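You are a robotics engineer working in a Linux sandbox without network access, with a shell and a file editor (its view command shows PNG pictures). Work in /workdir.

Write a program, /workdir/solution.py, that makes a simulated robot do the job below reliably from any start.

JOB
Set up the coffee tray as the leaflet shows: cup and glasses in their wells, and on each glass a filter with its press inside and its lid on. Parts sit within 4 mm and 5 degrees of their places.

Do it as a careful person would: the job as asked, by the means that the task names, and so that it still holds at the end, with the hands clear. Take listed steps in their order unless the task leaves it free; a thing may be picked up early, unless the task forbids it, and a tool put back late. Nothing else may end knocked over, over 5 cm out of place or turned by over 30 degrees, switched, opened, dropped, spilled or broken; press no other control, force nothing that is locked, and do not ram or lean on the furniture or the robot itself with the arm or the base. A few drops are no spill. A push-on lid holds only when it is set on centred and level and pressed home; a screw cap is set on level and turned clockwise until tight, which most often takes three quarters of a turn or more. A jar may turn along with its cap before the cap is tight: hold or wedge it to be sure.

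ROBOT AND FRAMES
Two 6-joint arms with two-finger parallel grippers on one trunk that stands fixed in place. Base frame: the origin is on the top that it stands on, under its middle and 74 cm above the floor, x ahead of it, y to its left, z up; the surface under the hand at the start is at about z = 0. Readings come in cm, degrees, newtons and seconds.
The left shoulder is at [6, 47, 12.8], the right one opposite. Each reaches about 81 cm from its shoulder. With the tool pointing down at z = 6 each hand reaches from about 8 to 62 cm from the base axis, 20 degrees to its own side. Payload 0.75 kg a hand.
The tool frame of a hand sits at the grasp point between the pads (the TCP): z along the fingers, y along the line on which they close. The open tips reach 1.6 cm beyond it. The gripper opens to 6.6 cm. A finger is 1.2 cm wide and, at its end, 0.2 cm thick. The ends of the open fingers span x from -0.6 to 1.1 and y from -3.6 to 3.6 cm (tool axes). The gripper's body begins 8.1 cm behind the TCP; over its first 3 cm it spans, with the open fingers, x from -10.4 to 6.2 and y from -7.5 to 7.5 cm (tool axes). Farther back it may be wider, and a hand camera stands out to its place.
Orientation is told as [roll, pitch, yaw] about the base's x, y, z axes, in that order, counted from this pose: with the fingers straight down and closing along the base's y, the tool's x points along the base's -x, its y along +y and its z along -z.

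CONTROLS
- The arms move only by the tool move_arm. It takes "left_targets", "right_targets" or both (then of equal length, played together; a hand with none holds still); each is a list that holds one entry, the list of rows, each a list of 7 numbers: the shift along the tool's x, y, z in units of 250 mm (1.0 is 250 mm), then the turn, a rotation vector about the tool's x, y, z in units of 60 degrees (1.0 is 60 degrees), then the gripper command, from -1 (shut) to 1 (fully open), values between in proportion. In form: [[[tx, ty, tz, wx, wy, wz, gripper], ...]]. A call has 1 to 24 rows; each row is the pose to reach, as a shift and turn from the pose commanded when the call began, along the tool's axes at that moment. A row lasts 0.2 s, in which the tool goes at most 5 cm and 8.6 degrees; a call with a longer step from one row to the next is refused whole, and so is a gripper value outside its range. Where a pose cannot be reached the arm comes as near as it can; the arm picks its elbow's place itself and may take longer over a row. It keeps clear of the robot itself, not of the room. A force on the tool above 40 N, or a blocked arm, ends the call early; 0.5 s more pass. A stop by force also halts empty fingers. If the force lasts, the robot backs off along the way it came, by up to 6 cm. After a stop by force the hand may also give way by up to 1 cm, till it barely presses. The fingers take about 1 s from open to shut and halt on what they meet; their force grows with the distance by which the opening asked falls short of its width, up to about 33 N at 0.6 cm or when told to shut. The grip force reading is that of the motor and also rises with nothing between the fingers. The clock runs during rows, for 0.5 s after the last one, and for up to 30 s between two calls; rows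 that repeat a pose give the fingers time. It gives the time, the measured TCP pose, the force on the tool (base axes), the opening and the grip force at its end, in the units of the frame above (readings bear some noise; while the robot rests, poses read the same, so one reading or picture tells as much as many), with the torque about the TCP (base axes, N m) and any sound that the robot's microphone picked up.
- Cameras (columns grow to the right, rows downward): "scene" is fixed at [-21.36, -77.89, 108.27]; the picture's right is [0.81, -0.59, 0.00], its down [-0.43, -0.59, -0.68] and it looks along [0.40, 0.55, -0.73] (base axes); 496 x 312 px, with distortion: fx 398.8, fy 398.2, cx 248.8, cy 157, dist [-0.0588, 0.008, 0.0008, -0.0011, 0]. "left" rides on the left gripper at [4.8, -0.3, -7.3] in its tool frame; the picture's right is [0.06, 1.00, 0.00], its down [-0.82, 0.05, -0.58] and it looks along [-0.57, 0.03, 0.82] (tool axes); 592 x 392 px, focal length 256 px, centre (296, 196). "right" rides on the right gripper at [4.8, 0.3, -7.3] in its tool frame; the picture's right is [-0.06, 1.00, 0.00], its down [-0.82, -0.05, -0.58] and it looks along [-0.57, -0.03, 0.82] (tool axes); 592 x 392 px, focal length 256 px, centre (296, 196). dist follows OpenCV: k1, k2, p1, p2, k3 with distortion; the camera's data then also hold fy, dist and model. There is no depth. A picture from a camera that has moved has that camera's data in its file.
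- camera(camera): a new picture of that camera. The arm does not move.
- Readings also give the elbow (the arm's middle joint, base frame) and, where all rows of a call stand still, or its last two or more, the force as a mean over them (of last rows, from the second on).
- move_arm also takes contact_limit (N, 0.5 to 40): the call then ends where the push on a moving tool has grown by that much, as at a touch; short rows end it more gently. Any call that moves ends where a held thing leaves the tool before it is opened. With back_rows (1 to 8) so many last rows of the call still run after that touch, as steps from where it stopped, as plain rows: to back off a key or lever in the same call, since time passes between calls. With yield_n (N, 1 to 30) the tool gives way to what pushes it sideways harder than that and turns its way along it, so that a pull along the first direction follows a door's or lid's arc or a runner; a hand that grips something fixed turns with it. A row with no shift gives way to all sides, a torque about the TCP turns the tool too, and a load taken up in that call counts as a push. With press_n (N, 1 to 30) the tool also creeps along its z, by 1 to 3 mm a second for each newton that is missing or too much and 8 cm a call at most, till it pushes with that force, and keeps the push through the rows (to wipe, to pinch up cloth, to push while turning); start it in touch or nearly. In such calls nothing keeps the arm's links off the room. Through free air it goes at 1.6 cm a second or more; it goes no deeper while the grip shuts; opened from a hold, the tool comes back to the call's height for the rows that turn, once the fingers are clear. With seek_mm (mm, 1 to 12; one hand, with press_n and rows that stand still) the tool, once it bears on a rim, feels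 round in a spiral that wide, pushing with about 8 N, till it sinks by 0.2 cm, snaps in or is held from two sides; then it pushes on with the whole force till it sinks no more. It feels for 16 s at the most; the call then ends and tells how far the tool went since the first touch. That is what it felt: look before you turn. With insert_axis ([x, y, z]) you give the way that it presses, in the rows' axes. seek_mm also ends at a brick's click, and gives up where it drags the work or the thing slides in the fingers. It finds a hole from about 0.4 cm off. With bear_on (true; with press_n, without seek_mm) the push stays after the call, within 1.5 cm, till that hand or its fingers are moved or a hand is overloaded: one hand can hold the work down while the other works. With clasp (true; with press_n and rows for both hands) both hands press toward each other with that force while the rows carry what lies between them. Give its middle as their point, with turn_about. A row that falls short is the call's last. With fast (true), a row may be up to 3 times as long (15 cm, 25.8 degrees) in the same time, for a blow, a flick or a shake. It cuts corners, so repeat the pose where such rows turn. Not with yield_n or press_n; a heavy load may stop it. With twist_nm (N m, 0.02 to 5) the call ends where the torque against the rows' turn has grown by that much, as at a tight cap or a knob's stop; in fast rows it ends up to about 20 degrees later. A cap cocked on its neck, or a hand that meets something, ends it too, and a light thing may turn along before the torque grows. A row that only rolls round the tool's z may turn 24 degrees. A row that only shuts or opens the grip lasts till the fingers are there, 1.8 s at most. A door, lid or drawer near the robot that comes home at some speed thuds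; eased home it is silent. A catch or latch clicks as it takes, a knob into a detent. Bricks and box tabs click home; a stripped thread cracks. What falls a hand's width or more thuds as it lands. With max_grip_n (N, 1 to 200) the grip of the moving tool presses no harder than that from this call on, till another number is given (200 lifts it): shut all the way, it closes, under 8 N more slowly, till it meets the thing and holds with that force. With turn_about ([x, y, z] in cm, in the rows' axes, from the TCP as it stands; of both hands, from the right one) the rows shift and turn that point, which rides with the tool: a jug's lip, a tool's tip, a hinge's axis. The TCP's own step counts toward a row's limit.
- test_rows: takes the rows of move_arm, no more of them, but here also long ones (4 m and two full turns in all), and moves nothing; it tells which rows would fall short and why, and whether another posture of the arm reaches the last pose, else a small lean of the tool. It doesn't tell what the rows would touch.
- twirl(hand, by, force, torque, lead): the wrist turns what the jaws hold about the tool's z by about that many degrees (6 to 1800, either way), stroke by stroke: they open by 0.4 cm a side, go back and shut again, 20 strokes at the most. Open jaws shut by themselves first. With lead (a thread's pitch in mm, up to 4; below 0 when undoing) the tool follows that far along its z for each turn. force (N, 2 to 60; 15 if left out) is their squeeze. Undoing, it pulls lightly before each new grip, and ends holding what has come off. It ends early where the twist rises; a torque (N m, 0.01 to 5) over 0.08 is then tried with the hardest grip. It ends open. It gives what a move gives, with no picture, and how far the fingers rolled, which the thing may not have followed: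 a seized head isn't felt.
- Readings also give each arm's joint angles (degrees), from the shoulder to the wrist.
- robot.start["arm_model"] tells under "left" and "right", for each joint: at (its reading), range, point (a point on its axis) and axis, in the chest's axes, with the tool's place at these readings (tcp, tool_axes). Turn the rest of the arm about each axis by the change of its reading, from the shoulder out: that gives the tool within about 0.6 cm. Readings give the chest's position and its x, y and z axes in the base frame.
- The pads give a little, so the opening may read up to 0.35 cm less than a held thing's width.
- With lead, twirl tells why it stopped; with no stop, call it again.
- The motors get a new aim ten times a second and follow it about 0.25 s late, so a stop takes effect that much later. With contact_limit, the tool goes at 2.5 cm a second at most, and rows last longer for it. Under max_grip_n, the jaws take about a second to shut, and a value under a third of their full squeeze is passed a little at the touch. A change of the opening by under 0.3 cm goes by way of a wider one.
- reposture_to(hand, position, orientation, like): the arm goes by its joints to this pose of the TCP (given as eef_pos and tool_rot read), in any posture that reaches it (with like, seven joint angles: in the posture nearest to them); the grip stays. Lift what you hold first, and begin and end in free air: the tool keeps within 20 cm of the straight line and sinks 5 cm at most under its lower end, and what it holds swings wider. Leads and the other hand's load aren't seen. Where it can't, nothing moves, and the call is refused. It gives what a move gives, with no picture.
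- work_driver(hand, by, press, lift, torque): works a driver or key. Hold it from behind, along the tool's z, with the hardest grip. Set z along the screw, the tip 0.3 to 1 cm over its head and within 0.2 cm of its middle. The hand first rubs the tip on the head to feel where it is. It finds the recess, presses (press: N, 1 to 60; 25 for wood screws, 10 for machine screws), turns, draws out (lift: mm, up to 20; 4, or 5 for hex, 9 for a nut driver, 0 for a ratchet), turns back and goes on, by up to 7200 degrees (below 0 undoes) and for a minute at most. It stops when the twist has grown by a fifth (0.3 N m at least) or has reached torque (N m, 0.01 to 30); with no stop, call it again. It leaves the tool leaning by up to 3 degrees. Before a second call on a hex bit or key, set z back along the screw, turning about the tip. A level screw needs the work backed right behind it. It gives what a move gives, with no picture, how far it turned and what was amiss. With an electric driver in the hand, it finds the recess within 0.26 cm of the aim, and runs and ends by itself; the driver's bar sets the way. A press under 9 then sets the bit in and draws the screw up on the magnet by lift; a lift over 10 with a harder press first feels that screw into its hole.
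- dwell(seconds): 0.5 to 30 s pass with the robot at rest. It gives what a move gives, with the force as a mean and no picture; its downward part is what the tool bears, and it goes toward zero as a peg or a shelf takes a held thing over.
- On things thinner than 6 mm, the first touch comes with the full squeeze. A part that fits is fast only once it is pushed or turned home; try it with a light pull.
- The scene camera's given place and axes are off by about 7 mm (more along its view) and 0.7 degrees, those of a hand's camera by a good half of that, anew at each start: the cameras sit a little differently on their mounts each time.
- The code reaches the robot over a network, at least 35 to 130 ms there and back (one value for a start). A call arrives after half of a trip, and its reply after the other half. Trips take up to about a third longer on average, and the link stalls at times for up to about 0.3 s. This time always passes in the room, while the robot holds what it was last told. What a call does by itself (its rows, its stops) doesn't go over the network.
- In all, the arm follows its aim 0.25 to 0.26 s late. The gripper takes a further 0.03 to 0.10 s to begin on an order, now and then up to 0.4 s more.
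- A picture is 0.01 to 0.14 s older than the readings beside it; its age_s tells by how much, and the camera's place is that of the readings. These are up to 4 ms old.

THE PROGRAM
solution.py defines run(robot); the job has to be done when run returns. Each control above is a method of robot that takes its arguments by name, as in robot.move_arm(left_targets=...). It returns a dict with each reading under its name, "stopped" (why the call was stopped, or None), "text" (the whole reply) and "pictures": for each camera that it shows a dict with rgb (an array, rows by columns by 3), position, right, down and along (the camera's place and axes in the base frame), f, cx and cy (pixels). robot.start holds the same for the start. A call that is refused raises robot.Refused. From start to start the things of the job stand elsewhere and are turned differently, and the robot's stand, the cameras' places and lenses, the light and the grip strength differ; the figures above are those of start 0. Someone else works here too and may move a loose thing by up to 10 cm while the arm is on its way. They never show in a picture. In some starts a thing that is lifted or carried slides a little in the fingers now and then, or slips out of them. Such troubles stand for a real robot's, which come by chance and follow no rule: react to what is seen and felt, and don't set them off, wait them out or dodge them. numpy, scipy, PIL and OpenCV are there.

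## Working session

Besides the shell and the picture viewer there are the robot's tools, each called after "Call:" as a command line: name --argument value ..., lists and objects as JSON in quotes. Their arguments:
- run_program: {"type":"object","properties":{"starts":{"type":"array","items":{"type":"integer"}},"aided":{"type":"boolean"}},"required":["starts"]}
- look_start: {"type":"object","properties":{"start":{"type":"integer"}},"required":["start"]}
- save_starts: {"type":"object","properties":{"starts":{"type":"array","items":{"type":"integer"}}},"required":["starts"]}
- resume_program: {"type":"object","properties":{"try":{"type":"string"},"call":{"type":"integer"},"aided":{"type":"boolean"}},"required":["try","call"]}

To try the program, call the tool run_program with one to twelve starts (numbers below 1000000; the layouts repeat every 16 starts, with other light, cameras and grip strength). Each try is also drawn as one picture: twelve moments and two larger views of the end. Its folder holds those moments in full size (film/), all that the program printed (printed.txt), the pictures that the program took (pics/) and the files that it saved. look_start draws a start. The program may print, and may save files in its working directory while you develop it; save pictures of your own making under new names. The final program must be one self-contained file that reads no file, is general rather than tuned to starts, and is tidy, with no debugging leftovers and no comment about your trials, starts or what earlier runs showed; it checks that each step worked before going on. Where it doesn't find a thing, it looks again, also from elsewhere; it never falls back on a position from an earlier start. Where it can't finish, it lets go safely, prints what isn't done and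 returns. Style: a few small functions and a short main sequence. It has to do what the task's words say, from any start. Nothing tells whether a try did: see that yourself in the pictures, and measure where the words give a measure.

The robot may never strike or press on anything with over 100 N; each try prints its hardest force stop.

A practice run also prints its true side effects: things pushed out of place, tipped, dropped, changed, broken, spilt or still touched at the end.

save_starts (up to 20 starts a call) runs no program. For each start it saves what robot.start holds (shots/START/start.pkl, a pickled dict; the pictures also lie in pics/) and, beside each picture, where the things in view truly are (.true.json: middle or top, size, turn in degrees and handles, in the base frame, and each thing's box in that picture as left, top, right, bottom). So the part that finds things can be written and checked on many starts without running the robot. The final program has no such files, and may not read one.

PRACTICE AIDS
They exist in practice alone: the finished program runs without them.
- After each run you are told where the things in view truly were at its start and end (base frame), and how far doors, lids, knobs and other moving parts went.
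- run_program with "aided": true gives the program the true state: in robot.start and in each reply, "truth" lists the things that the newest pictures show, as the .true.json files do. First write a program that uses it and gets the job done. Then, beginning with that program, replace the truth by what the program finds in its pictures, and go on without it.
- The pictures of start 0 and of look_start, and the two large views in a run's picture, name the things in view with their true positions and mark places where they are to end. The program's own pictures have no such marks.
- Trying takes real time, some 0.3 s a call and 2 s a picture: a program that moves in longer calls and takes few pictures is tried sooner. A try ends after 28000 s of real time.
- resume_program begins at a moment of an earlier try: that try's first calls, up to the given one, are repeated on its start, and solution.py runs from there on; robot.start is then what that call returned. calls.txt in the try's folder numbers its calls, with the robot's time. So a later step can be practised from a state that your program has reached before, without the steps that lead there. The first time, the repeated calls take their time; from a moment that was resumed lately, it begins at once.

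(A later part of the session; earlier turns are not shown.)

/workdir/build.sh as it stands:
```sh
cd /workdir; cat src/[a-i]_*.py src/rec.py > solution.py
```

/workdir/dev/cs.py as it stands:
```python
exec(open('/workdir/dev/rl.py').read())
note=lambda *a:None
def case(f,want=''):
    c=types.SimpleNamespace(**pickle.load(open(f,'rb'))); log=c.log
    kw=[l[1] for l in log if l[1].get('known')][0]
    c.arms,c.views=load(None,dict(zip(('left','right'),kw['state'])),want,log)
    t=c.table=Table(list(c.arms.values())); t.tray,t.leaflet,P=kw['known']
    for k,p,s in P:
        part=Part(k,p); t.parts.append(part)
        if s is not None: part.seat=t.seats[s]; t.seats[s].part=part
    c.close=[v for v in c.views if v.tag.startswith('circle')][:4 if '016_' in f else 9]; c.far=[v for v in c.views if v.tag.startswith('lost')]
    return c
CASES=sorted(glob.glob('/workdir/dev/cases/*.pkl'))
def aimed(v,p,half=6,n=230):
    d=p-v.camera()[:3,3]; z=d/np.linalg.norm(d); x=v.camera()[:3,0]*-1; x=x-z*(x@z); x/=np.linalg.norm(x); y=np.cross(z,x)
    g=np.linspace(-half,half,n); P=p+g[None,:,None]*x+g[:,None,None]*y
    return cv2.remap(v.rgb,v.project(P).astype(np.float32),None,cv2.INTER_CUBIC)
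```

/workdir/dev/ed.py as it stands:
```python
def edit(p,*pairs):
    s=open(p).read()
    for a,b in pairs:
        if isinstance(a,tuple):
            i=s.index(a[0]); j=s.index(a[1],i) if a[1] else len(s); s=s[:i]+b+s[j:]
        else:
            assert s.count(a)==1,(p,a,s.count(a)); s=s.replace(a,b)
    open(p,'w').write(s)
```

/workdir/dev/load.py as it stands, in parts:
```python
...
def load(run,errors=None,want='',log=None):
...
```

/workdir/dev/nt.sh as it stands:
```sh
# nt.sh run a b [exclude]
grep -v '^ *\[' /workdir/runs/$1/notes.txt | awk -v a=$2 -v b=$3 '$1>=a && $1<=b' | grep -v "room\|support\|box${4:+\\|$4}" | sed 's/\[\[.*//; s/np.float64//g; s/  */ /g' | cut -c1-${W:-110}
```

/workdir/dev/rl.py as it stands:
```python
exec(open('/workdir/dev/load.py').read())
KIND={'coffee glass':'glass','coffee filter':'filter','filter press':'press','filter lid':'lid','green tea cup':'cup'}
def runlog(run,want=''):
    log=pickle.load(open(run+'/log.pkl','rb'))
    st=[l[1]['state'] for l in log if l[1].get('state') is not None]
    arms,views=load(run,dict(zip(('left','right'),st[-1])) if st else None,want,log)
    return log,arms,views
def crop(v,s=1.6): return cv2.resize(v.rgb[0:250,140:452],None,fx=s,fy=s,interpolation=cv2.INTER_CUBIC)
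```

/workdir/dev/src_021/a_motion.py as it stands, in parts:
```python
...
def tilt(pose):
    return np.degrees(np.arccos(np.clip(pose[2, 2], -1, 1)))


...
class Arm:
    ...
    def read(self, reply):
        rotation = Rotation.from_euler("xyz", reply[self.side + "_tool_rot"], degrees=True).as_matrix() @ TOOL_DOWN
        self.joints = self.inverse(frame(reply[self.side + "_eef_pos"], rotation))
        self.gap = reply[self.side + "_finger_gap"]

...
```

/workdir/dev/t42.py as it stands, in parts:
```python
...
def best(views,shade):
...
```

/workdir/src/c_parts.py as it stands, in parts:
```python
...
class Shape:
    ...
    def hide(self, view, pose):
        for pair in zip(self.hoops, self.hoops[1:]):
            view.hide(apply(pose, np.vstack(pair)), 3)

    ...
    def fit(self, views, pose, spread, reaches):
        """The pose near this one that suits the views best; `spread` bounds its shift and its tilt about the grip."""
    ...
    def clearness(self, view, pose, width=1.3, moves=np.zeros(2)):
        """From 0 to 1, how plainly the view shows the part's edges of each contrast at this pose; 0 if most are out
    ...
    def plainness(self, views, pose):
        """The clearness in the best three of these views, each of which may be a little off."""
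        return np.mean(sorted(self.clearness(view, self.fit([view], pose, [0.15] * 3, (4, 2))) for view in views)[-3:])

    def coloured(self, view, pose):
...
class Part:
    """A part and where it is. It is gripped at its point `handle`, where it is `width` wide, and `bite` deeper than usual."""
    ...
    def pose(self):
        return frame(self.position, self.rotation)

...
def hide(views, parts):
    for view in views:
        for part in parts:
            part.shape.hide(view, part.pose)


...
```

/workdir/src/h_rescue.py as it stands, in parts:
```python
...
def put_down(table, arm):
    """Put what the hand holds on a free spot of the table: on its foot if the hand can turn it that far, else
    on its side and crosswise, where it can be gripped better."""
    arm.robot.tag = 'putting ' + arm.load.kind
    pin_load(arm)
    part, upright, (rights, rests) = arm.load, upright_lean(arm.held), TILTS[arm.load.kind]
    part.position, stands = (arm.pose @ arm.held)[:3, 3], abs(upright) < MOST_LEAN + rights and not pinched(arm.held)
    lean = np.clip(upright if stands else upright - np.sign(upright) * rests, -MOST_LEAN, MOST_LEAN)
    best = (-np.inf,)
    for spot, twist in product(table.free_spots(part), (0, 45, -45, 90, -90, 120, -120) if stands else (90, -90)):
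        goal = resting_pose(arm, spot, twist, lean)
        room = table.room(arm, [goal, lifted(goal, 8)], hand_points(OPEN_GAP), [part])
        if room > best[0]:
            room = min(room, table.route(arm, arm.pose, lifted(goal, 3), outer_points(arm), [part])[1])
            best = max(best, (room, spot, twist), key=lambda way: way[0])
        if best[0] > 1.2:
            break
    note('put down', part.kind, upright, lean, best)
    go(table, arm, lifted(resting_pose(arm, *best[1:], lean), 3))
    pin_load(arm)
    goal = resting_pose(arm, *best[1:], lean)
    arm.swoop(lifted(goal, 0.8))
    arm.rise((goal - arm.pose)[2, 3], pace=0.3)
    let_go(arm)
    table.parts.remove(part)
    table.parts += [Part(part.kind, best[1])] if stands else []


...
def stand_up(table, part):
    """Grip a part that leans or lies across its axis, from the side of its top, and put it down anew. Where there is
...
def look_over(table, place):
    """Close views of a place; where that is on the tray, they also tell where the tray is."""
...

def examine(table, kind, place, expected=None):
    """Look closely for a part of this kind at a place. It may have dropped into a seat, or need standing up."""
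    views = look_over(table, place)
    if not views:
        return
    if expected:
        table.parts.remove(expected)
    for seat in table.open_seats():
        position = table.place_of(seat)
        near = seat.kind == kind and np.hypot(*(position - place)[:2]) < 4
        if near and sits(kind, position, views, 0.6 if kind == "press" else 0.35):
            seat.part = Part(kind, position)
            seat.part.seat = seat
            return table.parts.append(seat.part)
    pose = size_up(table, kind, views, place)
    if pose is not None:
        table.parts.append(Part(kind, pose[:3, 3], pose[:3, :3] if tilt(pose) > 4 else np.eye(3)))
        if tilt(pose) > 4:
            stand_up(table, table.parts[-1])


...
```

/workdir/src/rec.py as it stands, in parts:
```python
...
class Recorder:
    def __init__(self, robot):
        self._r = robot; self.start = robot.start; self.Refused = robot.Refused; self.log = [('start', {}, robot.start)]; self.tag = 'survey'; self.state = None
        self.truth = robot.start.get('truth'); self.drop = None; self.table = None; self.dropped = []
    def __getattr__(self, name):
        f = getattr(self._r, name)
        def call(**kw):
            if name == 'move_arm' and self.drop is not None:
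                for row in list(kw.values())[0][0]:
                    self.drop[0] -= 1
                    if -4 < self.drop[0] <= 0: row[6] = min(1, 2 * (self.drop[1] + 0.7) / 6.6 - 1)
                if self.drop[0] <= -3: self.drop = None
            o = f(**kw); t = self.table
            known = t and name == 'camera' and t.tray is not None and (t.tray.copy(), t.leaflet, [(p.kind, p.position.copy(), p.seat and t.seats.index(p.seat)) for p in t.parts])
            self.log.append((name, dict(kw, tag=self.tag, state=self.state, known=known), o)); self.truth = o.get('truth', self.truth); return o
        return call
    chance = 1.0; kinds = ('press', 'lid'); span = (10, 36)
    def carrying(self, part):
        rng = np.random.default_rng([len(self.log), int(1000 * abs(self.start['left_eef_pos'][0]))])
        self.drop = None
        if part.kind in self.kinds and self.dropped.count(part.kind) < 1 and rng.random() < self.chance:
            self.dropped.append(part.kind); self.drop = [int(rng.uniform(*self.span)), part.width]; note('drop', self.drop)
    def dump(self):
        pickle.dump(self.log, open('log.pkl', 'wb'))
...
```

```bash
cd /workdir; python3 dev/ev.py 025 | cut -c1-90; W=125 sh dev/nt.sh 025_start51 340 900 'over\|pin\|refine\|again' | head -70
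```

```text
51 5 g1.9 f0.9 g0.7 f2.1 c1.7 | 98  glass is not where it was; 303  press slipped out of t
52 9 g0.1 f1.5 p1.5 l1.5 g1.1 f1.8 p1.8 l1.8 c0.1 | 231  press slipped out of the fingers;
54 9 g1.0 f2.5 p2.7 l2.5 g0.5 f0.5 p1.9 l1.5 c0.5 | 235  press slipped out of the fingers;
55 9 g1.4 f0.1 p1.5 l0.9 g0.5 f2.1 p2.1 l3.1 c1.4 | 207  filter slipped out of the fingers
57 9 g0.6 f0.9 p1.9 l0.9 g0.5 f1.9 p1.5 l1.5 c0.5 | 234  press slipped out of the fingers;
58 9 g0.6 f1.1 p1.6 l0.6 g0.8 f1.9 p2.7 l2.8 c0.3 | 242  press slipped out of the fingers;
59 9 g1.0 f0.7 p1.0 l0.4 g0.7 f0.7 p0.7 l1.6 c0.7 | 238  press slipped out of the fingers;
60 9 g2.0 f0.4 p1.4 l0.4 g0.9 f2.2 p2.2 l2.2 c0.6 | 249  press slipped out of the fingers;
354 size [ 25.07 -32.66 -0. ] 0.9 [ 25.03 -32.64 -0.06] 0.21 
362 sits press [-0.03 0.2 -0.03] 0.18 0.11
362 size [36.07 9.55 10.5 ] 0.42 [36.12 11.99 14.3 ] 175.81 
373 sits press [-0.47 -0.16 0.02] 0.07 0.0
373 size [19.28 6.88 10.5 ] 0.25 [18.91 7.14 13.56] 119.07 
384 size [28.27 4.46 3.8 ] 0.47 [27.21 4.49 6.69] 128.85 
384 stand up press 128.85 left 64.73 -7 34.94
390 miss [0.19 0.07 0.25]
392 miss [0.09 0.03 0.25]
394 miss [0.02 0.08 0.02]
397 held [-0.18 -0.07 0.15 -0.28 1.83 -0. ] 0.7 4.6
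397 put down press 123.49 7.49 ((1.4443406891602324), array([24., 24., 0.]), -90)
400 held [ 0.06 -0.02 -0.04 -0.13 1.36 -0. ] 0.71 4.6
401 SETBACK the press slipped out of the fingers
453 size [ 25.08 -32.7 -0. ] 0.9 [ 25.04 -32.63 -0.08] 0.21 
463 size [23. 22.5 0. ] 0.23 [23.16 20.69 0.77] 4.55 
468 size [35.5 5.5 0. ] 0.12 [38.76 1.34 3.87] 74.83 
478 size [13. 61.5 0. ] 0.0 [13. 61.5 0. ] 0.0 
488 size [ 13. -62. 0.] 0.0 [ 13. -62. 0.] 0.0 
496 sits press [-0.05 0.21 -0.04] 0.2 0.14
496 size [36.02 9.54 10.5 ] 0.23 [35.81 9.09 14.11] 163.45 
507 sits press [-0.46 0.05 0.01] 0.05 0.0
507 size [19.23 6.87 10.5 ] 0.27 [18.8 7.19 14.34] 163.03 
518 size [28.22 4.45 3.8 ] 0.08 [28.4 4.47 3.69] 0.23 
518 SETBACK a press was not found
566 size [ 25.08 -32.7 -0. ] 0.91 [ 25.04 -32.63 -0.1 ] 0.49 
576 size [22.5 22.5 0. ] 0.43 [22.76 22.54 4.15] 174.64 
576 stand up press 174.64 left 49.29 -42 31.77
583 miss [-0.12 -0.19 -0.12]
586 held [-0.04 -0.03 -1.2 -0.1 3.2 -0. ] 0.86 4.68
586 put down press 136.37 20.37 ((0.8895788694307029), array([24., 24., 0.]), 90)
588 held [-0.03 -0.03 0.02 -0.06 1.23 0. ] 0.52 4.68
607 size [12. 61.5 0. ] 0.01 [12. 61.5 0. ] 0.0 
617 size [ 13. -62. 0.] 0.01 [ 13. -62. 0.] 0.0 
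625 sits press [-0.05 0.21 -0.03] 0.2 0.13
625 size [36.01 9.56 10.5 ] 0.34 [36.04 12.11 14.66] 167.45 
636 sits press [-0.4 -0.27 -0. ] 0.04 0.02
636 size [19.23 6.88 10.5 ] 0.26 [18.89 7.15 13.62] 119.51 
647 size [28.22 4.47 3.8 ] 0.09 [25.63 4.08 4.82] 34.93 
647 SETBACK a press was not found
695 size [ 25.07 -32.65 0. ] 0.89 [ 25.06 -32.66 -0.07] 1.2 
705 size [25. 24.5 0. ] 0.45 [24.79 24.67 3.58] 177.52 
705 stand up press 177.52 left 45.99 42 32.24
708 SETBACK the press is not where it was
759 size [ 25.09 -32.69 -0. ] 0.9 [ 25.05 -32.65 -0.06] 0.14 
769 size [25. 24.5 0. ] 0.48 [24.83 24.76 3.43] 165.51 
769 stand up press 165.51 left 102.51 35 31.79
772 SETBACK the press is not where it was
823 size [ 25.08 -32.74 -0. ] 0.91 [ 25.05 -32.63 -0.09] 0.49 
833 size [12.5 61.5 0. ] 0.0 [12.5 61.5 0. ] 0.0 
844 size [ 13. -62. 0.] 0.0 [ 13. -62. 0.] 0.0 
852 sits press [ 0.01 0.34 -0.07] 0.27 0.19
852 size [36.03 9.56 10.5 ] 0.34 [36.11 12.03 14.45] 170.79 
863 sits press [-0.43 -0.2 -0. ] 0.09 0.0
863 size [19.24 6.87 10.5 ] 0.25 [18.9 7.13 13.64] 119.66 
874 size [28.24 4.46 3.8 ] 0.09 [25.56 2.13 6.84] 109.18 
884 size [25. 24.5 0. ] 0.48 [24.8 24.73 3.52] 165.14 
884 stand up press 165.14 left -88.29 -35 31.55
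892 miss [-0. -0.14 0.05]
895 held [ 0. 0. 0. 0. -0. -0.] 0.27 4.77
895 put down press 130.69 14.69 ((1.6559723294854614), array([28., 28., 0.]), 90)
899 held [-0. -0. 0. 0. -0. 0.] 0.07 4.77
```

```bash
cd /workdir && cat > dev/t46.py <<'EOF'
# the cup's plainness in circles round it
exec(open('/workdir/dev/cs.py').read())
def tell(name,views,P):
    cup=[Part(k,p) for k,p,s in P if k=='cup'][0]; hide(views,[Part(k,p) for k,p,s in P if k!='cup'])
    print(name,len(views),'%.2f'%cup.shape.plainness(views,cup.pose),np.round([cup.shape.clearness(v,cup.shape.fit([v],cup.pose,[.15]*3,(4,2))) for v in views],2),[cup.shape.coloured(v,cup.pose) for v in views],flush=True)
for n in ('017_6_522','017_6_769','016_1_487'):
    c=case('dev/cases/%s.pkl'%n,'circle'); tell(n+' covered?',c.close,[(p.kind,p.position,0) for p in c.table.parts if p.seat])
for run in sorted(glob.glob('runs/025_*')+glob.glob('runs/021_*')+glob.glob('runs/020_start4[0-4]')):
    notes=open(run+'/notes.txt').read().split('\n'); log=pickle.load(open(run+'/log.pkl','rb')); st=[l[1]['state'] for l in log if l[1].get('state') is not None][-1]
    ns=[int(l.split()[0]) for l in notes if 'size [' in l and l.split(']')[0].split()[-1].startswith('3.8')][:1]+[int(l.split()[0]) for l in notes if 'sits cup' in l][-1:]
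    for n in ns:
        idx=[]; i=n-1
        while log[i][0]!='camera': i-=1
        while log[i][0]=='camera' or log[i-1][0]=='camera' and log[i+1][0]=='camera': idx.append(i); i-=1
        sub=[log[0]]+log[i:n]; arms,views=load(None,dict(zip(('left','right'),st)),'',sub)
        tell('%s %d'%(run[5:],n),views[-4:],[x for x in log[idx[0]][1]['known'][2] if x[2] is not None])
EOF
python3 dev/t46.py
```

```text
017_6_522 covered? 2 0.55 [ 0.56  0.54] [False, False]
017_6_769 covered? 3 0.56 [ 0.47  0.62  0.6 ] [False, False, False]Traceback (most recent call last):
  File "/workdir/dev/t46.py", line 7, in <module>
    c=case('dev/cases/%s.pkl'%n,'circle'); tell(n+' covered?',c.close,[(p.kind,p.position,0) for p in c.table.parts if p.seat])
                                           ~~~~^^^^^^^^^^^^^^^^^^^^^^^^^^^^^^^^^^^^^^^^^^^^^^^^^^^^^^^^^^^^^^^^^^^^^^^^^^^^^^^^
  File "/workdir/dev/t46.py", line 4, in tell
    cup=[Part(k,p) for k,p,s in P if k=='cup'][0]; hide(views,[Part(k,p) for k,p,s in P if k!='cup'])
        ~~~~~~~~~~~~~~~~~~~~~~~~~~~~~~~~~~~~~~^^^
IndexError: list index out of range
```

```bash
cd /workdir && sed -i "s/,'016_1_487')/)/" dev/t46.py && python3 dev/t46.py
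```

```text
017_6_522 covered? 2 0.55 [ 0.56  0.54] [False, False]
017_6_769 covered? 3 0.56 [ 0.47  0.62  0.6 ] [False, False, False]
020_start40 516 4 0.87 [ 0.66  0.84  0.85  0.91] [True, True, True, True]
020_start41 394 4 0.82 [ 0.79  0.57  0.74  0.94] [True, True, True, True]
020_start42 353 4 0.93 [ 0.93  0.91  0.94  0.9 ] [True, True, True, True]
020_start43 334 3 0.90 [ 0.93  0.9   0.86] [True, True, True]
020_start44 444 4 0.85 [ 0.9   0.84  0.81  0.81] [True, True, True, True]
021_start49 656 3 0.94 [ 0.94  0.95  0.94] [True, True, True]
021_start50 512 3 0.86 [ 0.87  0.86  0.84] [True, True, True]Traceback (most recent call last):
  File "/workdir/dev/t46.py", line 16, in <module>
    tell('%s %d'%(run[5:],n),views[-4:],[x for x in log[idx[0]][1]['known'][2] if x[2] is not None])
    ~~~~^^^^^^^^^^^^^^^^^^^^^^^^^^^^^^^^^^^^^^^^^^^^^^^^^^^^^^^^^^^^^^^^^^^^^^^^^^^^^^^^^^^^^^^^^^^^
  File "/workdir/dev/t46.py", line 4, in tell
    cup=[Part(k,p) for k,p,s in P if k=='cup'][0]; hide(views,[Part(k,p) for k,p,s in P if k!='cup'])
        ~~~~~~~~~~~~~~~~~~~~~~~~~~~~~~~~~~~~~~^^^
IndexError: list index out of range
```

```bash
cd /workdir && cat > /tmp/e.py <<'EOF'
exec(open('dev/ed.py').read())
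edit('src/h_rescue.py',
 ('''    views = look_over(table, place)
    if not views:
        return
''', '''    views, cup = look_over(table, place), table.seats[0].part
    if not views:
        return
    if cup and any(cup.shape.coloured(view, cup.pose) for view in views):
        hide(views, [cup])          # its tea shows, so nothing lies on it
'''))
EOF
python3 /tmp/e.py; python3 - <<'EOF'
import pickle
for r in ('021_start53','021_start56'):
    log=pickle.load(open('/workdir/runs/%s/log.pkl'%r,'rb'))
    ks=[(i,l[1]['known'][2]) for i,l in enumerate(log) if l[1].get('known')]
    print(r,[(k,s) for k,p,s in ks[-1][1]])
EOF
grep -n "sits cup" runs/021_start53/notes.txt runs/021_start50/notes.txt; for s in 54 55 57 58 59 60; do echo == $s; W=100 sh dev/nt.sh 025_start$s 230 2000 'over\|pin\|refine\|again\|held\|down \[\|miss\|sits\|\] 0\.[0-3][0-9]* \[\|left 0\|right 0' | grep -v "size.* 0\.[89][0-9]* .* [01]\.[0-9]* *$"; done
```

```text
021_start53 [('cup', 0), ('glass', 1), ('glass', 2), ('lid', 7), ('lid', 8), ('press', 6), ('press', 5), ('filter', 3), ('filter', 4)]
021_start56 [('filter', 4), ('lid', 7), ('filter', 3), ('lid', 8), ('press', 6), ('cup', 0), ('glass', 2), ('press', 5), ('glass', 1)]
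runs/021_start53/notes.txt:35:91   sits cup [-0.02 -0.04 -0.02] 0.29 0.77
runs/021_start53/notes.txt:87:140   sits cup [-0.04 -0.07  0.13] 0.67 0.75
runs/021_start53/notes.txt:434:550   sits cup [-0.09 -0.24  0.08] 0.49 0.88
runs/021_start50/notes.txt:33:87   sits cup [ 0.03  0.   -0.02] 0.2 0.86
runs/021_start50/notes.txt:58:115   sits cup [ 0.04 -0.    0.12] 0.66 0.86
== 54
230 drop [24, 1.15]
235 SETBACK the press slipped out of the fingers
312 size [31.87 3.3 3.8 ] 0.41 [32. 3.17 4.65] 6.38 
321 size [40.5 4. 0. ] 0.83 [39.85 5.13 3.85] 116.73 
321 stand up press 116.73 left -154.46 7 -2.82
335 put down press -178.01 -42.0 ((1.425496261378079), array([16., 12., 0.]), -90)
367 SETBACK a press was not found
421 size [15.86 10.49 0. ] 0.81 [15.52 11.59 2.17] 116.76 
421 stand up press 116.76 left -1.72 -42 4.51
430 put down press 73.72 42.0 ((0.6120573088134563), array([16., 12., 0.]), 45)
441 press right 8 0 0 2.18 None
472 press left 16 0 0 4.32 None
510 drop [34, 1.45]
517 SETBACK the lid slipped out of the fingers
578 size [ 39. -14. 0.] 0.74 [ 39.8 -14.22 2.76] 133.73 
578 stand up lid 133.73 right 47.07 21 -6.95
588 put down lid -159.01 -24.01 ((1.319785638369261), array([ 36., -24., 0.]), 90)
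656 SETBACK a lid was not found
713 size [ 35. -22.5 0. ] 0.73 [ 34.73 -22.37 2.73] 134.09 
713 stand up lid 134.09 right -77.77 -42 6.21
725 put down lid 91.99 42.0 ((1.9150305736382993), array([ 36., -24., 0.]), 45)
738 SETBACK the lid is not where it was
798 lid right 8 0 0 2.06 None
882 DONE
== 55
289 press right 16 0 0 4.06 None
301 drop [27, 1.15]
307 SETBACK the press slipped out of the fingers
371 SETBACK the press is not where it was
458 drop [12, 1.45]
462 SETBACK the lid slipped out of the fingers
544 size [ 42.5 -18. 0. ] 0.67 [ 43.02 -17.92 2.76] 132.74 
544 stand up lid 132.74 right -2.19 28 27.11
555 SETBACK the lid is not where it was
671 size [ 42.5 -18. 0. ] 0.68 [ 43.02 -17.95 2.77] 132.88 
671 stand up lid 132.88 right -2.22 21 27.96
685 put down lid -111.82 23.18 ((1.9304465750419721), array([ 44., -20., 0.]), 90)
696 SETBACK a lid was not found
811 size [ 44. -19.5 0. ] 0.8 [ 43.71 -19.14 2.64] 132.92 
811 stand up lid 132.92 right -91.34 -42 6.27
825 put down lid 91.05 42.0 ((2.023551782101685), array([ 44., -20., 0.]), 45)
939 DONE
== 57
234 SETBACK the press slipped out of the fingers
335 drop [13, 1.45]
340 SETBACK the lid slipped out of the fingers
415 size [23.05 3.63 3.8 ] 0.5 [23.11 4.65 6.94] 129.65 
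415 stand up lid 129.65 left -67.25 -21 32.61
424 SETBACK the fingers did not close on the lid
486 size [ 46. -17. 0.] 0.66 [ 46.46 -17.22 2.83] 135.13 
486 stand up lid 135.13 right 23.25 7 36.0
496 put down lid 140.51 5.51 ((2.080797713111663), array([ 40., -20., 0.]), 90)
551 size [23.04 3.6 3.8 ] 0.49 [23.15 4.59 6.85] 130.73 
551 stand up lid 130.73 left -68.72 -21 33.65
562 SETBACK the fingers did not close on the lid
624 size [ 38.5 -21. 0. ] 0.89 [ 38.49 -21.52 2.9 ] 134.28 
624 stand up lid 134.28 right 46.15 -42 5.96
634 put down lid 91.31 42.0 ((1.9528272061124374), array([ 36., -24., 0.]), 45)
733 DONE
== 58
235 drop [23, 1.15]
242 SETBACK the press slipped out of the fingers
302 press left 16 0 0 2.88 None
339 drop [12, 1.45]
344 SETBACK the lid slipped out of the fingers
400 size [35.69 -2.65 13.02] 0.59 [33.25 -5.68 15.72] 126.16 
400 stand up lid 126.16 right -12.94 0 31.97
408 SETBACK the lid is not where it was
470 size [ 30.84 -10.57 3.8 ] 0.42 [ 30.92 -10.31 3.56] 8.05 
470 stand up lid 8.05 right 46.36 -7 3.41
474 SETBACK the lid is not where it was
537 size [ 15. -12. 0.] 0.85 [ 15.13 -12.36 2.81] 133.35 
537 stand up lid 133.35 right 13.5 -42 5.72
548 put down lid 92.02 42.0 ((2.0423669101696307), array([ 16., -12., 0.]), -45)
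559 lid right 8 0 0 1.7 None
590 lid left 16 0 0 2.99 None
652 DONE
== 59
233 drop [21, 1.15]
238 SETBACK the press slipped out of the fingers
298 press left 8 0 0 2.37 None
325 lid right 8 -15 0 2.93 None
336 drop [27, 1.45]
341 SETBACK the lid slipped out of the fingers
412 size [29.1 -3.59 3.8 ] 0.41 [29.48 -2.69 6.46] 127.46 
422 size [ 35.5 -21. 0. ] 0.75 [ 36.03 -21.02 2.83] 132.32 
422 stand up lid 132.32 right 75.37 14 -6.95
433 put down lid -165.64 -30.64 ((1.2315849990521435), array([ 12., -24., 0.]), -90)
468 SETBACK a lid was not found
526 size [ 11.5 -27. 0. ] 0.91 [ 11.71 -27.29 2.91] 133.6 
526 stand up lid 133.6 right 35.77 -42 5.82
539 put down lid 91.37 42.0 ((1.6223645069875765), array([ 12., -24., 0.]), 45)
552 SETBACK the lid is not where it was
637 lid left 8 0 0 4.79 None
703 DONE
== 60
242 drop [20, 1.15]
249 SETBACK the press slipped out of the fingers
352 drop [33, 1.45]
359 SETBACK the lid slipped out of the fingers
437 size [26.01 -2.47 3.8 ] 0.46 [26.36 -2.78 6.17] 130.76 
437 stand up lid 130.76 right 52.07 0 34.75
445 SETBACK the lid is not where it was
505 size [30. 11. 0.] 0.49 [29.27 10.91 3.96] 53.64 
505 stand up lid 53.64 left -49.34 35 1.3
516 put down lid -19.99 -19.99 ((0.28505186394655446), array([24., 40., 0.]), 0)
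626 DONE
```

```bash
cd /workdir && cat > /tmp/e.py <<'EOF'
exec(open('dev/ed.py').read())
edit('src/h_rescue.py',
 ("    table.parts += [Part(part.kind, best[1])] if stands else []\n", "    table.parts.append(Part(part.kind, best[1]))\n"),
 ("def examine(table, kind, place, expected=None):", "def examine(table, kind, place, expected=None, regrips=3):"),
 ('''    if pose is not None:
        table.parts.append(Part(kind, pose[:3, 3], pose[:3, :3] if tilt(pose) > 4 else np.eye(3)))
        if tilt(pose) > 4:
            stand_up(table, table.parts[-1])
''', '''    if pose is not None and tilt(pose) < 4:
        table.parts.append(Part(kind, pose[:3, 3]))
    elif pose is not None and regrips:
        table.parts.append(Part(kind, pose[:3, 3], pose[:3, :3]))
        stand_up(table, table.parts[-1])
        examine(table, kind, table.parts[-1].position, table.parts[-1], regrips - 1)
'''))
edit('src/rec.py', ("kinds = ('press', 'lid'); span = (10, 36)", "kinds = ('cup', 'glass', 'filter', 'press', 'lid'); span = (3, 36)"), ("chance = 1.0", "chance = 0.4"))
EOF
python3 /tmp/e.py; sh build.sh; python3 -c "import solution"; sed -n '/^def examine/,$p' src/h_rescue.py | head -30
```

```text
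def examine(table, kind, place, expected=None, regrips=3):
    """Look closely for a part of this kind at a place. It may have dropped into a seat, or need standing up."""
    views, cup = look_over(table, place), table.seats[0].part
    if not views:
        return
    if cup and any(cup.shape.coloured(view, cup.pose) for view in views):
        hide(views, [cup])          # its tea shows, so nothing lies on it
    if expected:
        table.parts.remove(expected)
    for seat in table.open_seats():
        position = table.place_of(seat)
        near = seat.kind == kind and np.hypot(*(position - place)[:2]) < 4
        if near and sits(kind, position, views, 0.6 if kind == "press" else 0.35):
            seat.part = Part(kind, position)
            seat.part.seat = seat
            return table.parts.append(seat.part)
    pose = size_up(table, kind, views, place)
    if pose is not None and tilt(pose) < 4:
        table.parts.append(Part(kind, pose[:3, 3]))
    elif pose is not None and regrips:
        table.parts.append(Part(kind, pose[:3, 3], pose[:3, :3]))
        stand_up(table, table.parts[-1])
        examine(table, kind, table.parts[-1].position, table.parts[-1], regrips - 1)


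def recover(table, shift):
    """After a setback: look the table over again, and find the parts whose turn it is, wherever they have got to."""
    withdraw(table)
    table.arms[0].robot.tag = 'again'
    views, seats = look_again(table, shift), table.open_seats()
```

Call:
run_program --starts '[61,62,63,64,65,66,67,68,69,70,71,72]' --aided true

```text
start 61: the simulator could not run this start; take another

start 62: the program ran to its end; ended at 2798 s after 1515 calls; force stops 0; side effects: none; picture: runs/026_start62/film.png
truly, at the start (base frame, cm): coffee tray middle [44.0, 8.0, 0.8], turned -87.0 degrees; coffee glass middle [51.0, 36.5, 3.9], turned -146.0 degrees; coffee filter middle [16.0, 15.0, 2.9], turned 165.0 degrees; filter press middle [48.8, 49.5, 1.9], turned 35.0 degrees; filter lid middle [38.8, 32.2, 1.7], turned 161.0 degrees; coffee glass middle [39.7, -40.4, 3.9], turned -57.0 degrees; coffee filter middle [47.3, -17.2, 2.9], turned -127.0 degrees; filter press middle [33.9, -22.5, 1.9], turned 82.0 degrees; filter lid middle [35.7, -31.2, 1.7], turned -94.0 degrees; green tea cup middle [22.8, -11.4, 2.2], turned 68.0 degrees; leaflet middle [68.1, -0.4, 13.3], turned -98.0 degrees
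truly, at the end (base frame, cm): coffee tray middle [44.0, 8.0, 0.8], turned -87.0 degrees; coffee glass middle [44.5, 16.5, 4.7], turned -167.0 degrees; coffee filter middle [44.5, 16.4, 10.8], turned -161.0 degrees; filter press middle [48.8, 49.5, 1.9], turned 35.0 degrees; filter lid middle [38.8, 32.2, 1.7], turned 161.0 degrees; coffee glass middle [45.6, -0.4, 4.7], turned 67.0 degrees; coffee filter middle [45.6, -0.3, 10.8], turned -148.0 degrees; filter press middle [37.6, -7.5, 2.2], turned 124.0 degrees; filter lid middle [35.7, -31.2, 1.7], turned -94.0 degrees; green tea cup middle [41.3, 7.8, 3.0], turned 90.0 degrees
the glass slipped out of the fingers
the press slipped out of the fingers
a press was not found
a press was not found
the press has fallen where it cannot be gripped
a press was not found
a press was not found
a press was not found
a press was not found
a press was not found
the press has fallen where it cannot be gripped
a press was not found
a press was not found
the press has fallen where it cannot be gripped
a press was not found
Not in place: press, press, lid, lid

start 63: the program ran to its end; ended at 1447 s after 834 calls; force stops 0; side effects: none; picture: runs/026_start63/film.png
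truly, at the start (base frame, cm): coffee tray middle [33.6, -6.8, 0.8], turned -89.0 degrees; coffee glass middle [58.9, 19.2, 3.9], turned 138.0 degrees; coffee filter middle [20.8, 24.6, 2.9], turned 128.0 degrees; filter press middle [45.8, -13.7, 1.9], turned 38.0 degrees; filter lid middle [39.1, 21.6, 1.7], turned -57.0 degrees; coffee glass middle [42.4, -45.2, 3.9], turned -37.0 degrees; coffee filter middle [29.4, -29.2, 2.9], turned -62.0 degrees; filter press middle [45.3, -32.4, 1.9], turned 90.0 degrees; filter lid middle [5.8, -23.1, 1.7], turned 9.0 degrees; green tea cup middle [18.9, 7.5, 2.2], turned -43.0 degrees; leaflet middle [62.6, -13.2, 13.3], turned -91.0 degrees
truly, at the end (base frame, cm): coffee tray middle [33.6, -6.8, 0.8], turned -89.0 degrees; coffee glass middle [34.5, 1.7, 4.7], turned 108.0 degrees; coffee filter middle [34.5, 1.7, 10.8], turned 127.0 degrees; filter lid middle [34.5, 1.8, 14.7], turned -72.0 degrees; coffee glass middle [34.9, -15.3, 4.7], turned 20.0 degrees; coffee filter middle [34.8, -15.2, 10.8], turned -52.0 degrees; filter lid middle [34.7, -15.2, 14.7], turned -31.0 degrees; green tea cup middle [30.8, -7.0, 3.0], turned -50.0 degrees
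the cup is not where it was
the cup slipped out of the fingers
a glass was not found
the glass slipped out of the fingers
the press slipped out of the fingers
the lid slipped out of the fingers
The tray is set.

start 64: the simulator could not run this start; take another

start 65: the program ran to its end; ended at 1694 s after 982 calls; force stops 0; side effects: none; picture: runs/026_start65/film.png
truly, at the start (base frame, cm): coffee tray middle [30.9, -0.6, 0.8], turned -86.0 degrees; coffee glass middle [36.0, 23.1, 3.9], turned 163.0 degrees; coffee filter middle [14.4, 16.3, 2.9], turned -168.0 degrees; filter press middle [44.7, 25.1, 1.9], turned -176.0 degrees; filter lid middle [39.3, 39.1, 1.7], turned 112.0 degrees; coffee glass middle [46.7, -35.6, 3.9], turned 155.0 degrees; coffee filter middle [42.0, -24.2, 2.9], turned -92.0 degrees; filter press middle [45.6, 0.8, 1.9], turned 83.0 degrees; filter lid middle [22.2, -35.6, 1.7], turned -84.0 degrees; green tea cup middle [19.0, -23.7, 2.2], turned -166.0 degrees; leaflet middle [63.4, 5.2, 13.3], turned -95.0 degrees
truly, at the end (base frame, cm): coffee tray middle [30.9, -0.6, 0.8], turned -86.0 degrees; coffee glass middle [31.3, 7.9, 4.7], turned 144.0 degrees; coffee filter middle [31.2, 7.8, 10.8], turned -150.0 degrees; filter lid middle [31.1, 7.8, 14.7], turned 69.0 degrees; coffee glass middle [32.4, -9.0, 4.7], turned -165.0 degrees; coffee filter middle [32.3, -9.0, 10.8], turned -70.0 degrees; filter lid middle [32.3, -9.1, 14.7], turned -64.0 degrees; green tea cup middle [28.1, -0.8, 3.0], turned -161.0 degrees
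the cup slipped out of the fingers
the filter slipped out of the fingers
the press slipped out of the fingers
the press is not where it was
a press was not found
the press is not where it was
the press is not where it was
The tray is set.

start 66: the program ran to its end; ended at 950 s after 608 calls; force stops 0; side effects: none; picture: runs/026_start66/film.png
truly, at the start (base frame, cm): coffee tray middle [37.8, -6.1, 0.8], turned 162.0 degrees; coffee glass middle [46.2, 14.3, 3.9], turned 91.0 degrees; coffee filter middle [14.1, 3.9, 2.9], turned -8.0 degrees; filter press middle [37.2, 11.3, 1.9], turned -14.0 degrees; filter lid middle [42.5, 38.0, 1.7], turned 98.0 degrees; coffee glass middle [44.5, -26.3, 3.9], turned -174.0 degrees; coffee filter middle [30.3, -23.1, 2.9], turned -91.0 degrees; filter press middle [48.9, -38.5, 1.9], turned 144.0 degrees; filter lid middle [60.0, -26.4, 1.7], turned 167.0 degrees; green tea cup middle [24.4, -35.1, 2.2], turned 15.0 degrees; leaflet middle [67.8, 3.8, 13.3], turned -87.0 degrees
truly, at the end (base frame, cm): coffee tray middle [37.8, -6.1, 0.8], turned 162.0 degrees; coffee glass middle [29.4, -4.3, 4.7], turned 64.0 degrees; coffee filter middle [29.5, -4.3, 10.8], turned -28.0 degrees; filter lid middle [29.5, -4.3, 14.7], turned 40.0 degrees; coffee glass middle [45.6, -9.5, 4.7], turned -169.0 degrees; coffee filter middle [45.7, -9.6, 10.8], turned -34.0 degrees; filter lid middle [45.6, -9.6, 14.7], turned -171.0 degrees; green tea cup middle [38.8, -3.3, 3.0], turned 27.0 degrees
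the cup is not where it was
the glass slipped out of the fingers
the filter slipped out of the fingers
the lid slipped out of the fingers
The tray is set.

start 67: the simulator could not run this start; take another

start 68: the program ran to its end; ended at 2639 s after 1442 calls; force stops 0; side effects: none; picture: runs/026_start68/film.png
truly, at the start (base frame, cm): coffee tray middle [42.3, -4.8, 0.8], turned -86.0 degrees; coffee glass middle [37.0, 16.9, 3.9], turned -101.0 degrees; coffee filter middle [49.9, 37.8, 2.9], turned -128.0 degrees; filter press middle [45.3, 22.6, 1.9], turned 71.0 degrees; filter lid middle [29.6, 33.1, 1.7], turned 23.0 degrees; coffee glass middle [56.6, -31.3, 3.9], turned 15.0 degrees; coffee filter middle [37.6, -34.9, 2.9], turned 45.0 degrees; filter press middle [24.2, -18.1, 1.9], turned 157.0 degrees; filter lid middle [14.1, -34.5, 1.7], turned -92.0 degrees; green tea cup middle [28.2, 5.7, 2.2], turned 84.0 degrees; leaflet middle [67.5, 4.5, 13.3], turned -90.0 degrees
truly, at the end (base frame, cm): coffee tray middle [42.3, -4.8, 0.8], turned -86.0 degrees; coffee glass middle [42.8, 3.8, 4.7], turned -107.0 degrees; coffee filter middle [42.8, 3.8, 10.8], turned -166.0 degrees; filter lid middle [42.7, 3.8, 14.7], turned 4.0 degrees; coffee glass middle [43.9, -13.1, 4.7], turned 39.0 degrees; coffee filter middle [43.9, -13.2, 10.8], turned 65.0 degrees; filter lid middle [44.0, -13.3, 14.7], turned -113.0 degrees; green tea cup middle [39.6, -4.9, 3.0], turned 68.0 degrees
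the press slipped out of the fingers
a press was not found
a press was not found
a press was not found
a press was not found
a press was not found
a press was not found
a press was not found
a press was not found
a press was not found
a press was not found
the lid slipped out of the fingers
The tray is set.

start 69: the program ran to its end; ended at 3090 s after 1685 calls; force stops 0; side effects: none; picture: runs/026_start69/film.png
truly, at the start (base frame, cm): coffee tray middle [41.2, 2.0, 0.8], turned -91.0 degrees; coffee glass middle [45.3, 24.0, 3.9], turned -45.0 degrees; coffee filter middle [22.2, 21.6, 2.9], turned 100.0 degrees; filter press middle [38.0, 40.9, 1.9], turned -17.0 degrees; filter lid middle [18.7, 34.6, 1.7], turned 52.0 degrees; coffee glass middle [17.3, -29.9, 3.9], turned 119.0 degrees; coffee filter middle [16.5, -14.9, 2.9], turned 152.0 degrees; filter press middle [53.3, 14.0, 1.9], turned -13.0 degrees; filter lid middle [44.6, -24.9, 1.7], turned 57.0 degrees; green tea cup middle [18.8, -4.2, 2.2], turned -70.0 degrees; leaflet middle [68.9, 7.8, 13.3], turned -86.0 degrees
truly, at the end (base frame, cm): coffee tray middle [41.2, 2.0, 0.8], turned -91.0 degrees; coffee glass middle [42.4, 10.4, 4.7], turned -59.0 degrees; coffee filter middle [42.3, 10.4, 10.8], turned 112.0 degrees; filter press middle [42.3, 10.3, 12.4], turned -51.0 degrees; filter lid middle [18.7, 34.6, 1.7], turned 52.0 degrees; coffee glass middle [42.0, -6.5, 4.7], turned 86.0 degrees; coffee filter middle [42.0, -6.4, 10.8], turned 178.0 degrees; filter press middle [41.9, -6.3, 12.4], turned 4.0 degrees; green tea cup middle [38.4, 1.9, 3.0], turned -48.0 degrees
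the glass slipped out of the fingers
the filter is not where it was
the filter slipped out of the fingers
the press slipped out of the fingers
the lid slipped out of the fingers
the lid is not where it was
a lid was not found
the lid is not where it was
the lid is not where it was
the lid is not where it was
the lid is not where it was
the lid is not where it was
the lid is not where it was
the lid is not where it was
the lid is not where it was
Not in place: lid, lid

start 70: the program ran to its end; ended at 1430 s after 859 calls; force stops 0; side effects: none; picture: runs/026_start70/film.png
truly, at the start (base frame, cm): coffee tray middle [34.9, 3.0, 0.8], turned -91.0 degrees; coffee glass middle [13.1, 11.3, 3.9], turned -171.0 degrees; coffee filter middle [44.7, 26.0, 2.9], turned -94.0 degrees; filter press middle [11.6, 21.5, 1.9], turned -129.0 degrees; filter lid middle [27.0, 39.3, 1.7], turned -26.0 degrees; coffee glass middle [41.5, -38.6, 3.9], turned -123.0 degrees; coffee filter middle [34.5, -21.7, 2.9], turned -28.0 degrees; filter press middle [47.2, 1.9, 1.9], turned -2.0 degrees; filter lid middle [21.7, -30.7, 1.7], turned -97.0 degrees; green tea cup middle [20.5, -17.8, 2.2], turned 92.0 degrees; leaflet middle [61.7, -2.5, 13.3], turned -91.0 degrees
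truly, at the end (base frame, cm): coffee tray middle [34.9, 3.0, 0.8], turned -91.0 degrees; coffee glass middle [36.0, 11.5, 4.7], turned -141.0 degrees; coffee filter middle [36.0, 11.4, 10.8], turned -116.0 degrees; filter lid middle [35.9, 11.4, 14.7], turned -128.0 degrees; coffee glass middle [35.7, -5.5, 4.7], turned -80.0 degrees; coffee filter middle [35.6, -5.5, 10.8], turned -14.0 degrees; filter lid middle [35.5, -5.4, 14.7], turned -85.0 degrees; green tea cup middle [32.2, 3.1, 3.0], turned 92.0 degrees
the glass is not where it was
the glass slipped out of the fingers
the press slipped out of the fingers
the lid slipped out of the fingers
the lid is not where it was
the lid is not where it was
The tray is set.

start 71: the program ran to its end; ended at 976 s after 630 calls; force stops 0; side effects: none; picture: runs/026_start71/film.png
truly, at the start (base frame, cm): coffee tray middle [31.9, 3.1, 0.8], turned -86.0 degrees; coffee glass middle [34.5, 24.8, 3.9], turned 64.0 degrees; coffee filter middle [51.8, 30.6, 2.9], turned -96.0 degrees; filter press middle [31.0, 36.9, 1.9], turned -5.0 degrees; coffee glass middle [43.6, -35.3, 3.9], turned -172.0 degrees; coffee filter middle [25.6, -25.0, 2.9], turned -167.0 degrees; filter press middle [46.9, -1.3, 1.9], turned 115.0 degrees; filter lid middle [19.5, -42.3, 1.7], turned -31.0 degrees; green tea cup middle [16.9, -4.7, 2.2], turned 108.0 degrees; leaflet middle [63.1, -3.2, 13.3], turned -85.0 degrees
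truly, at the end (base frame, cm): coffee tray middle [31.9, 3.1, 0.8], turned -86.0 degrees; coffee glass middle [32.2, 11.7, 4.7], turned 40.0 degrees; coffee filter middle [32.2, 11.6, 10.8], turned -165.0 degrees; filter lid middle [32.1, 11.7, 14.7], turned 84.0 degrees; coffee glass middle [33.6, -5.3, 4.7], turned -133.0 degrees; coffee filter middle [33.6, -5.3, 10.8], turned -158.0 degrees; filter lid middle [33.6, -5.3, 14.7], turned 10.0 degrees; green tea cup middle [29.2, 2.9, 3.0], turned 124.0 degrees
the glass is not where it was
the filter slipped out of the fingers
the press slipped out of the fingers
the lid slipped out of the fingers
The tray is set.

start 72: the program ran to its end; ended at 926 s after 609 calls; force stops 0; side effects: none; picture: runs/026_start72/film.png
truly, at the start (base frame, cm): coffee tray middle [31.2, 4.5, 0.8], turned -96.0 degrees; coffee glass middle [51.0, 31.4, 3.9], turned 21.0 degrees; coffee filter middle [15.0, 19.8, 2.9], turned -164.0 degrees; filter press middle [36.6, 28.9, 1.9], turned 104.0 degrees; filter lid middle [11.9, 34.7, 1.7], turned -82.0 degrees; coffee glass middle [6.9, -10.6, 3.9], turned -156.0 degrees; coffee filter middle [18.6, -30.7, 2.9], turned 9.0 degrees; filter press middle [37.4, -24.7, 1.9], turned 128.0 degrees; filter lid middle [45.8, -27.2, 1.7], turned -167.0 degrees; green tea cup middle [18.7, -18.6, 2.2], turned -119.0 degrees; leaflet middle [59.3, 3.8, 13.3], turned -92.0 degrees
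truly, at the end (base frame, cm): coffee tray middle [31.5, 4.3, 0.8], turned -94.0 degrees; coffee glass middle [33.1, 12.8, 4.7], turned -27.0 degrees; coffee filter middle [33.0, 12.8, 10.8], turned -143.0 degrees; filter lid middle [32.9, 12.7, 14.7], turned -68.0 degrees; coffee glass middle [31.8, -4.2, 4.7], turned 171.0 degrees; coffee filter middle [31.8, -4.2, 10.8], turned 61.0 degrees; filter lid middle [31.7, -4.2, 14.7], turned -128.0 degrees; green tea cup middle [28.6, 4.5, 3.0], turned -99.0 degrees
the cup is not where it was
the glass slipped out of the fingers
the filter slipped out of the fingers
the lid slipped out of the fingers
The tray is set.
```

```bash
cd /workdir; ls runs | grep 026; ls -la runs/026_start61 runs/026_start64 runs/026_start67 2>&1 | head -20; df -h /workdir | tail -1; du -sh runs; free -m | head -2; python3 dev/ev.py 026 2>&1| cut -c1-70
```

```text
026_start61
026_start62
026_start63
026_start64
026_start65
026_start66
026_start67
026_start68
026_start69
026_start70
026_start71
026_start72
runs/026_start61:
total 148
drwxr-xr-x   4 agent agent  4096 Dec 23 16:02 .
drwxr-xr-x 122 agent agent  4096 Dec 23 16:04 ..
drwxr-xr-x   2 agent agent 36864 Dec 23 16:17 .link
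drwxr-xr-x   2 agent agent 20480 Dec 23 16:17 pics
-rw-r--r--   1 agent agent   175 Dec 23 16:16 printed.txt
-rw-r--r--   1 agent agent 75076 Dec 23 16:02 solution.py

runs/026_start64:
total 152
drwxr-xr-x   4 agent agent  4096 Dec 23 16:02 .
drwxr-xr-x 122 agent agent  4096 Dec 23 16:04 ..
drwxr-xr-x   2 agent agent 36864 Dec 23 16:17 .link
drwxr-xr-x   2 agent agent 20480 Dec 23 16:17 pics
-rw-r--r--   1 agent agent   145 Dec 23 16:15 printed.txt
-rw-r--r--   1 agent agent 75076 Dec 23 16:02 solution.py

runs/026_start67:
total 152
/dev/vda        252G   26G   56G  32% /
23G	runs
               total        used        free      shared  buff/cache   available
Mem:            3984         308        3739          13         123        3676
Traceback (most recent call last):
  File "/workdir/dev/ev.py", line 17, in <module>
    for r in sorted(glob.glob('/workdir/runs/%s_*'%pat),key=lambda r:i
                                                                      
  File "/workdir/dev/ev.py", line 6, in judge
    log=pickle.load(open(run+'/log.pkl','rb')); notes=open(run+'/notes
                    ~~~~^^^^^^^^^^^^^^^^^^^^^
FileNotFoundError: [Errno 2] No such file or directory: '/workdir/runs
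```

```bash
cd /workdir && for s in 61 64 67; do echo == $s; cat runs/026_start$s/printed.txt; ls runs/026_start$s/pics | wc -l; ls -la --time-style=full-iso runs/026_start$s/pics | tail -1; done; ls -la --time-style=full-iso runs/026_start*/notes.txt runs/026_start*/log.pkl | awk '{print $5,$7,$9}' | paste - - | cut -c1-120; dmesg 2>/dev/null | tail -5
```

```text
== 61
the cup slipped out of the fingers
the filter slipped out of the fingers
the press is not where it was
the press slipped out of the fingers
the lid slipped out of the fingers
530
-rw-r--r-- 1 agent agent 366089 1970-01-01 00:00:00.000000000 +0000 673_left.png
== 64
the cup slipped out of the fingers
the glass slipped out of the fingers
the filter slipped out of the fingers
the lid slipped out of the fingers
488
-rw-r--r-- 1 agent agent 276944 1970-01-01 00:00:00.000000000 +0000 651_left.png
== 67
the cup does not sit as it should
the cup is not where it was
the cup is not where it was
the cup is not where it was
494
-rw-r--r-- 1 agent agent 308608 1970-01-01 00:00:00.000000000 +0000 661_right.png
421263086 16:51:43.634491712 runs/026_start62/log.pkl	33021 16:51:43.677808755 runs/026_start62/notes.txt
246952256 16:35:58.398534162 runs/026_start63/log.pkl	18773 16:35:58.421175090 runs/026_start63/notes.txt
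279524345 16:37:23.702530331 runs/026_start65/log.pkl	21469 16:37:23.727594982 runs/026_start65/notes.txt
175862276 16:29:06.642552653 runs/026_start66/log.pkl	14495 16:29:06.655123306 runs/026_start66/notes.txt
400809631 16:48:20.278500845 runs/026_start68/log.pkl	34420 16:48:20.301152118 runs/026_start68/notes.txt
472601146 16:54:33.838484068 runs/026_start69/log.pkl	38017 16:54:33.870545440 runs/026_start69/notes.txt
242876960 16:33:21.846541192 runs/026_start70/log.pkl	18916 16:33:21.861878890 runs/026_start70/notes.txt
182894791 16:29:58.846550309 runs/026_start71/log.pkl	14276 16:29:58.855120468 runs/026_start71/notes.txt
177976045 16:28:05.086555418 runs/026_start72/log.pkl	13784 16:28:05.121088864 runs/026_start72/notes.txt
```

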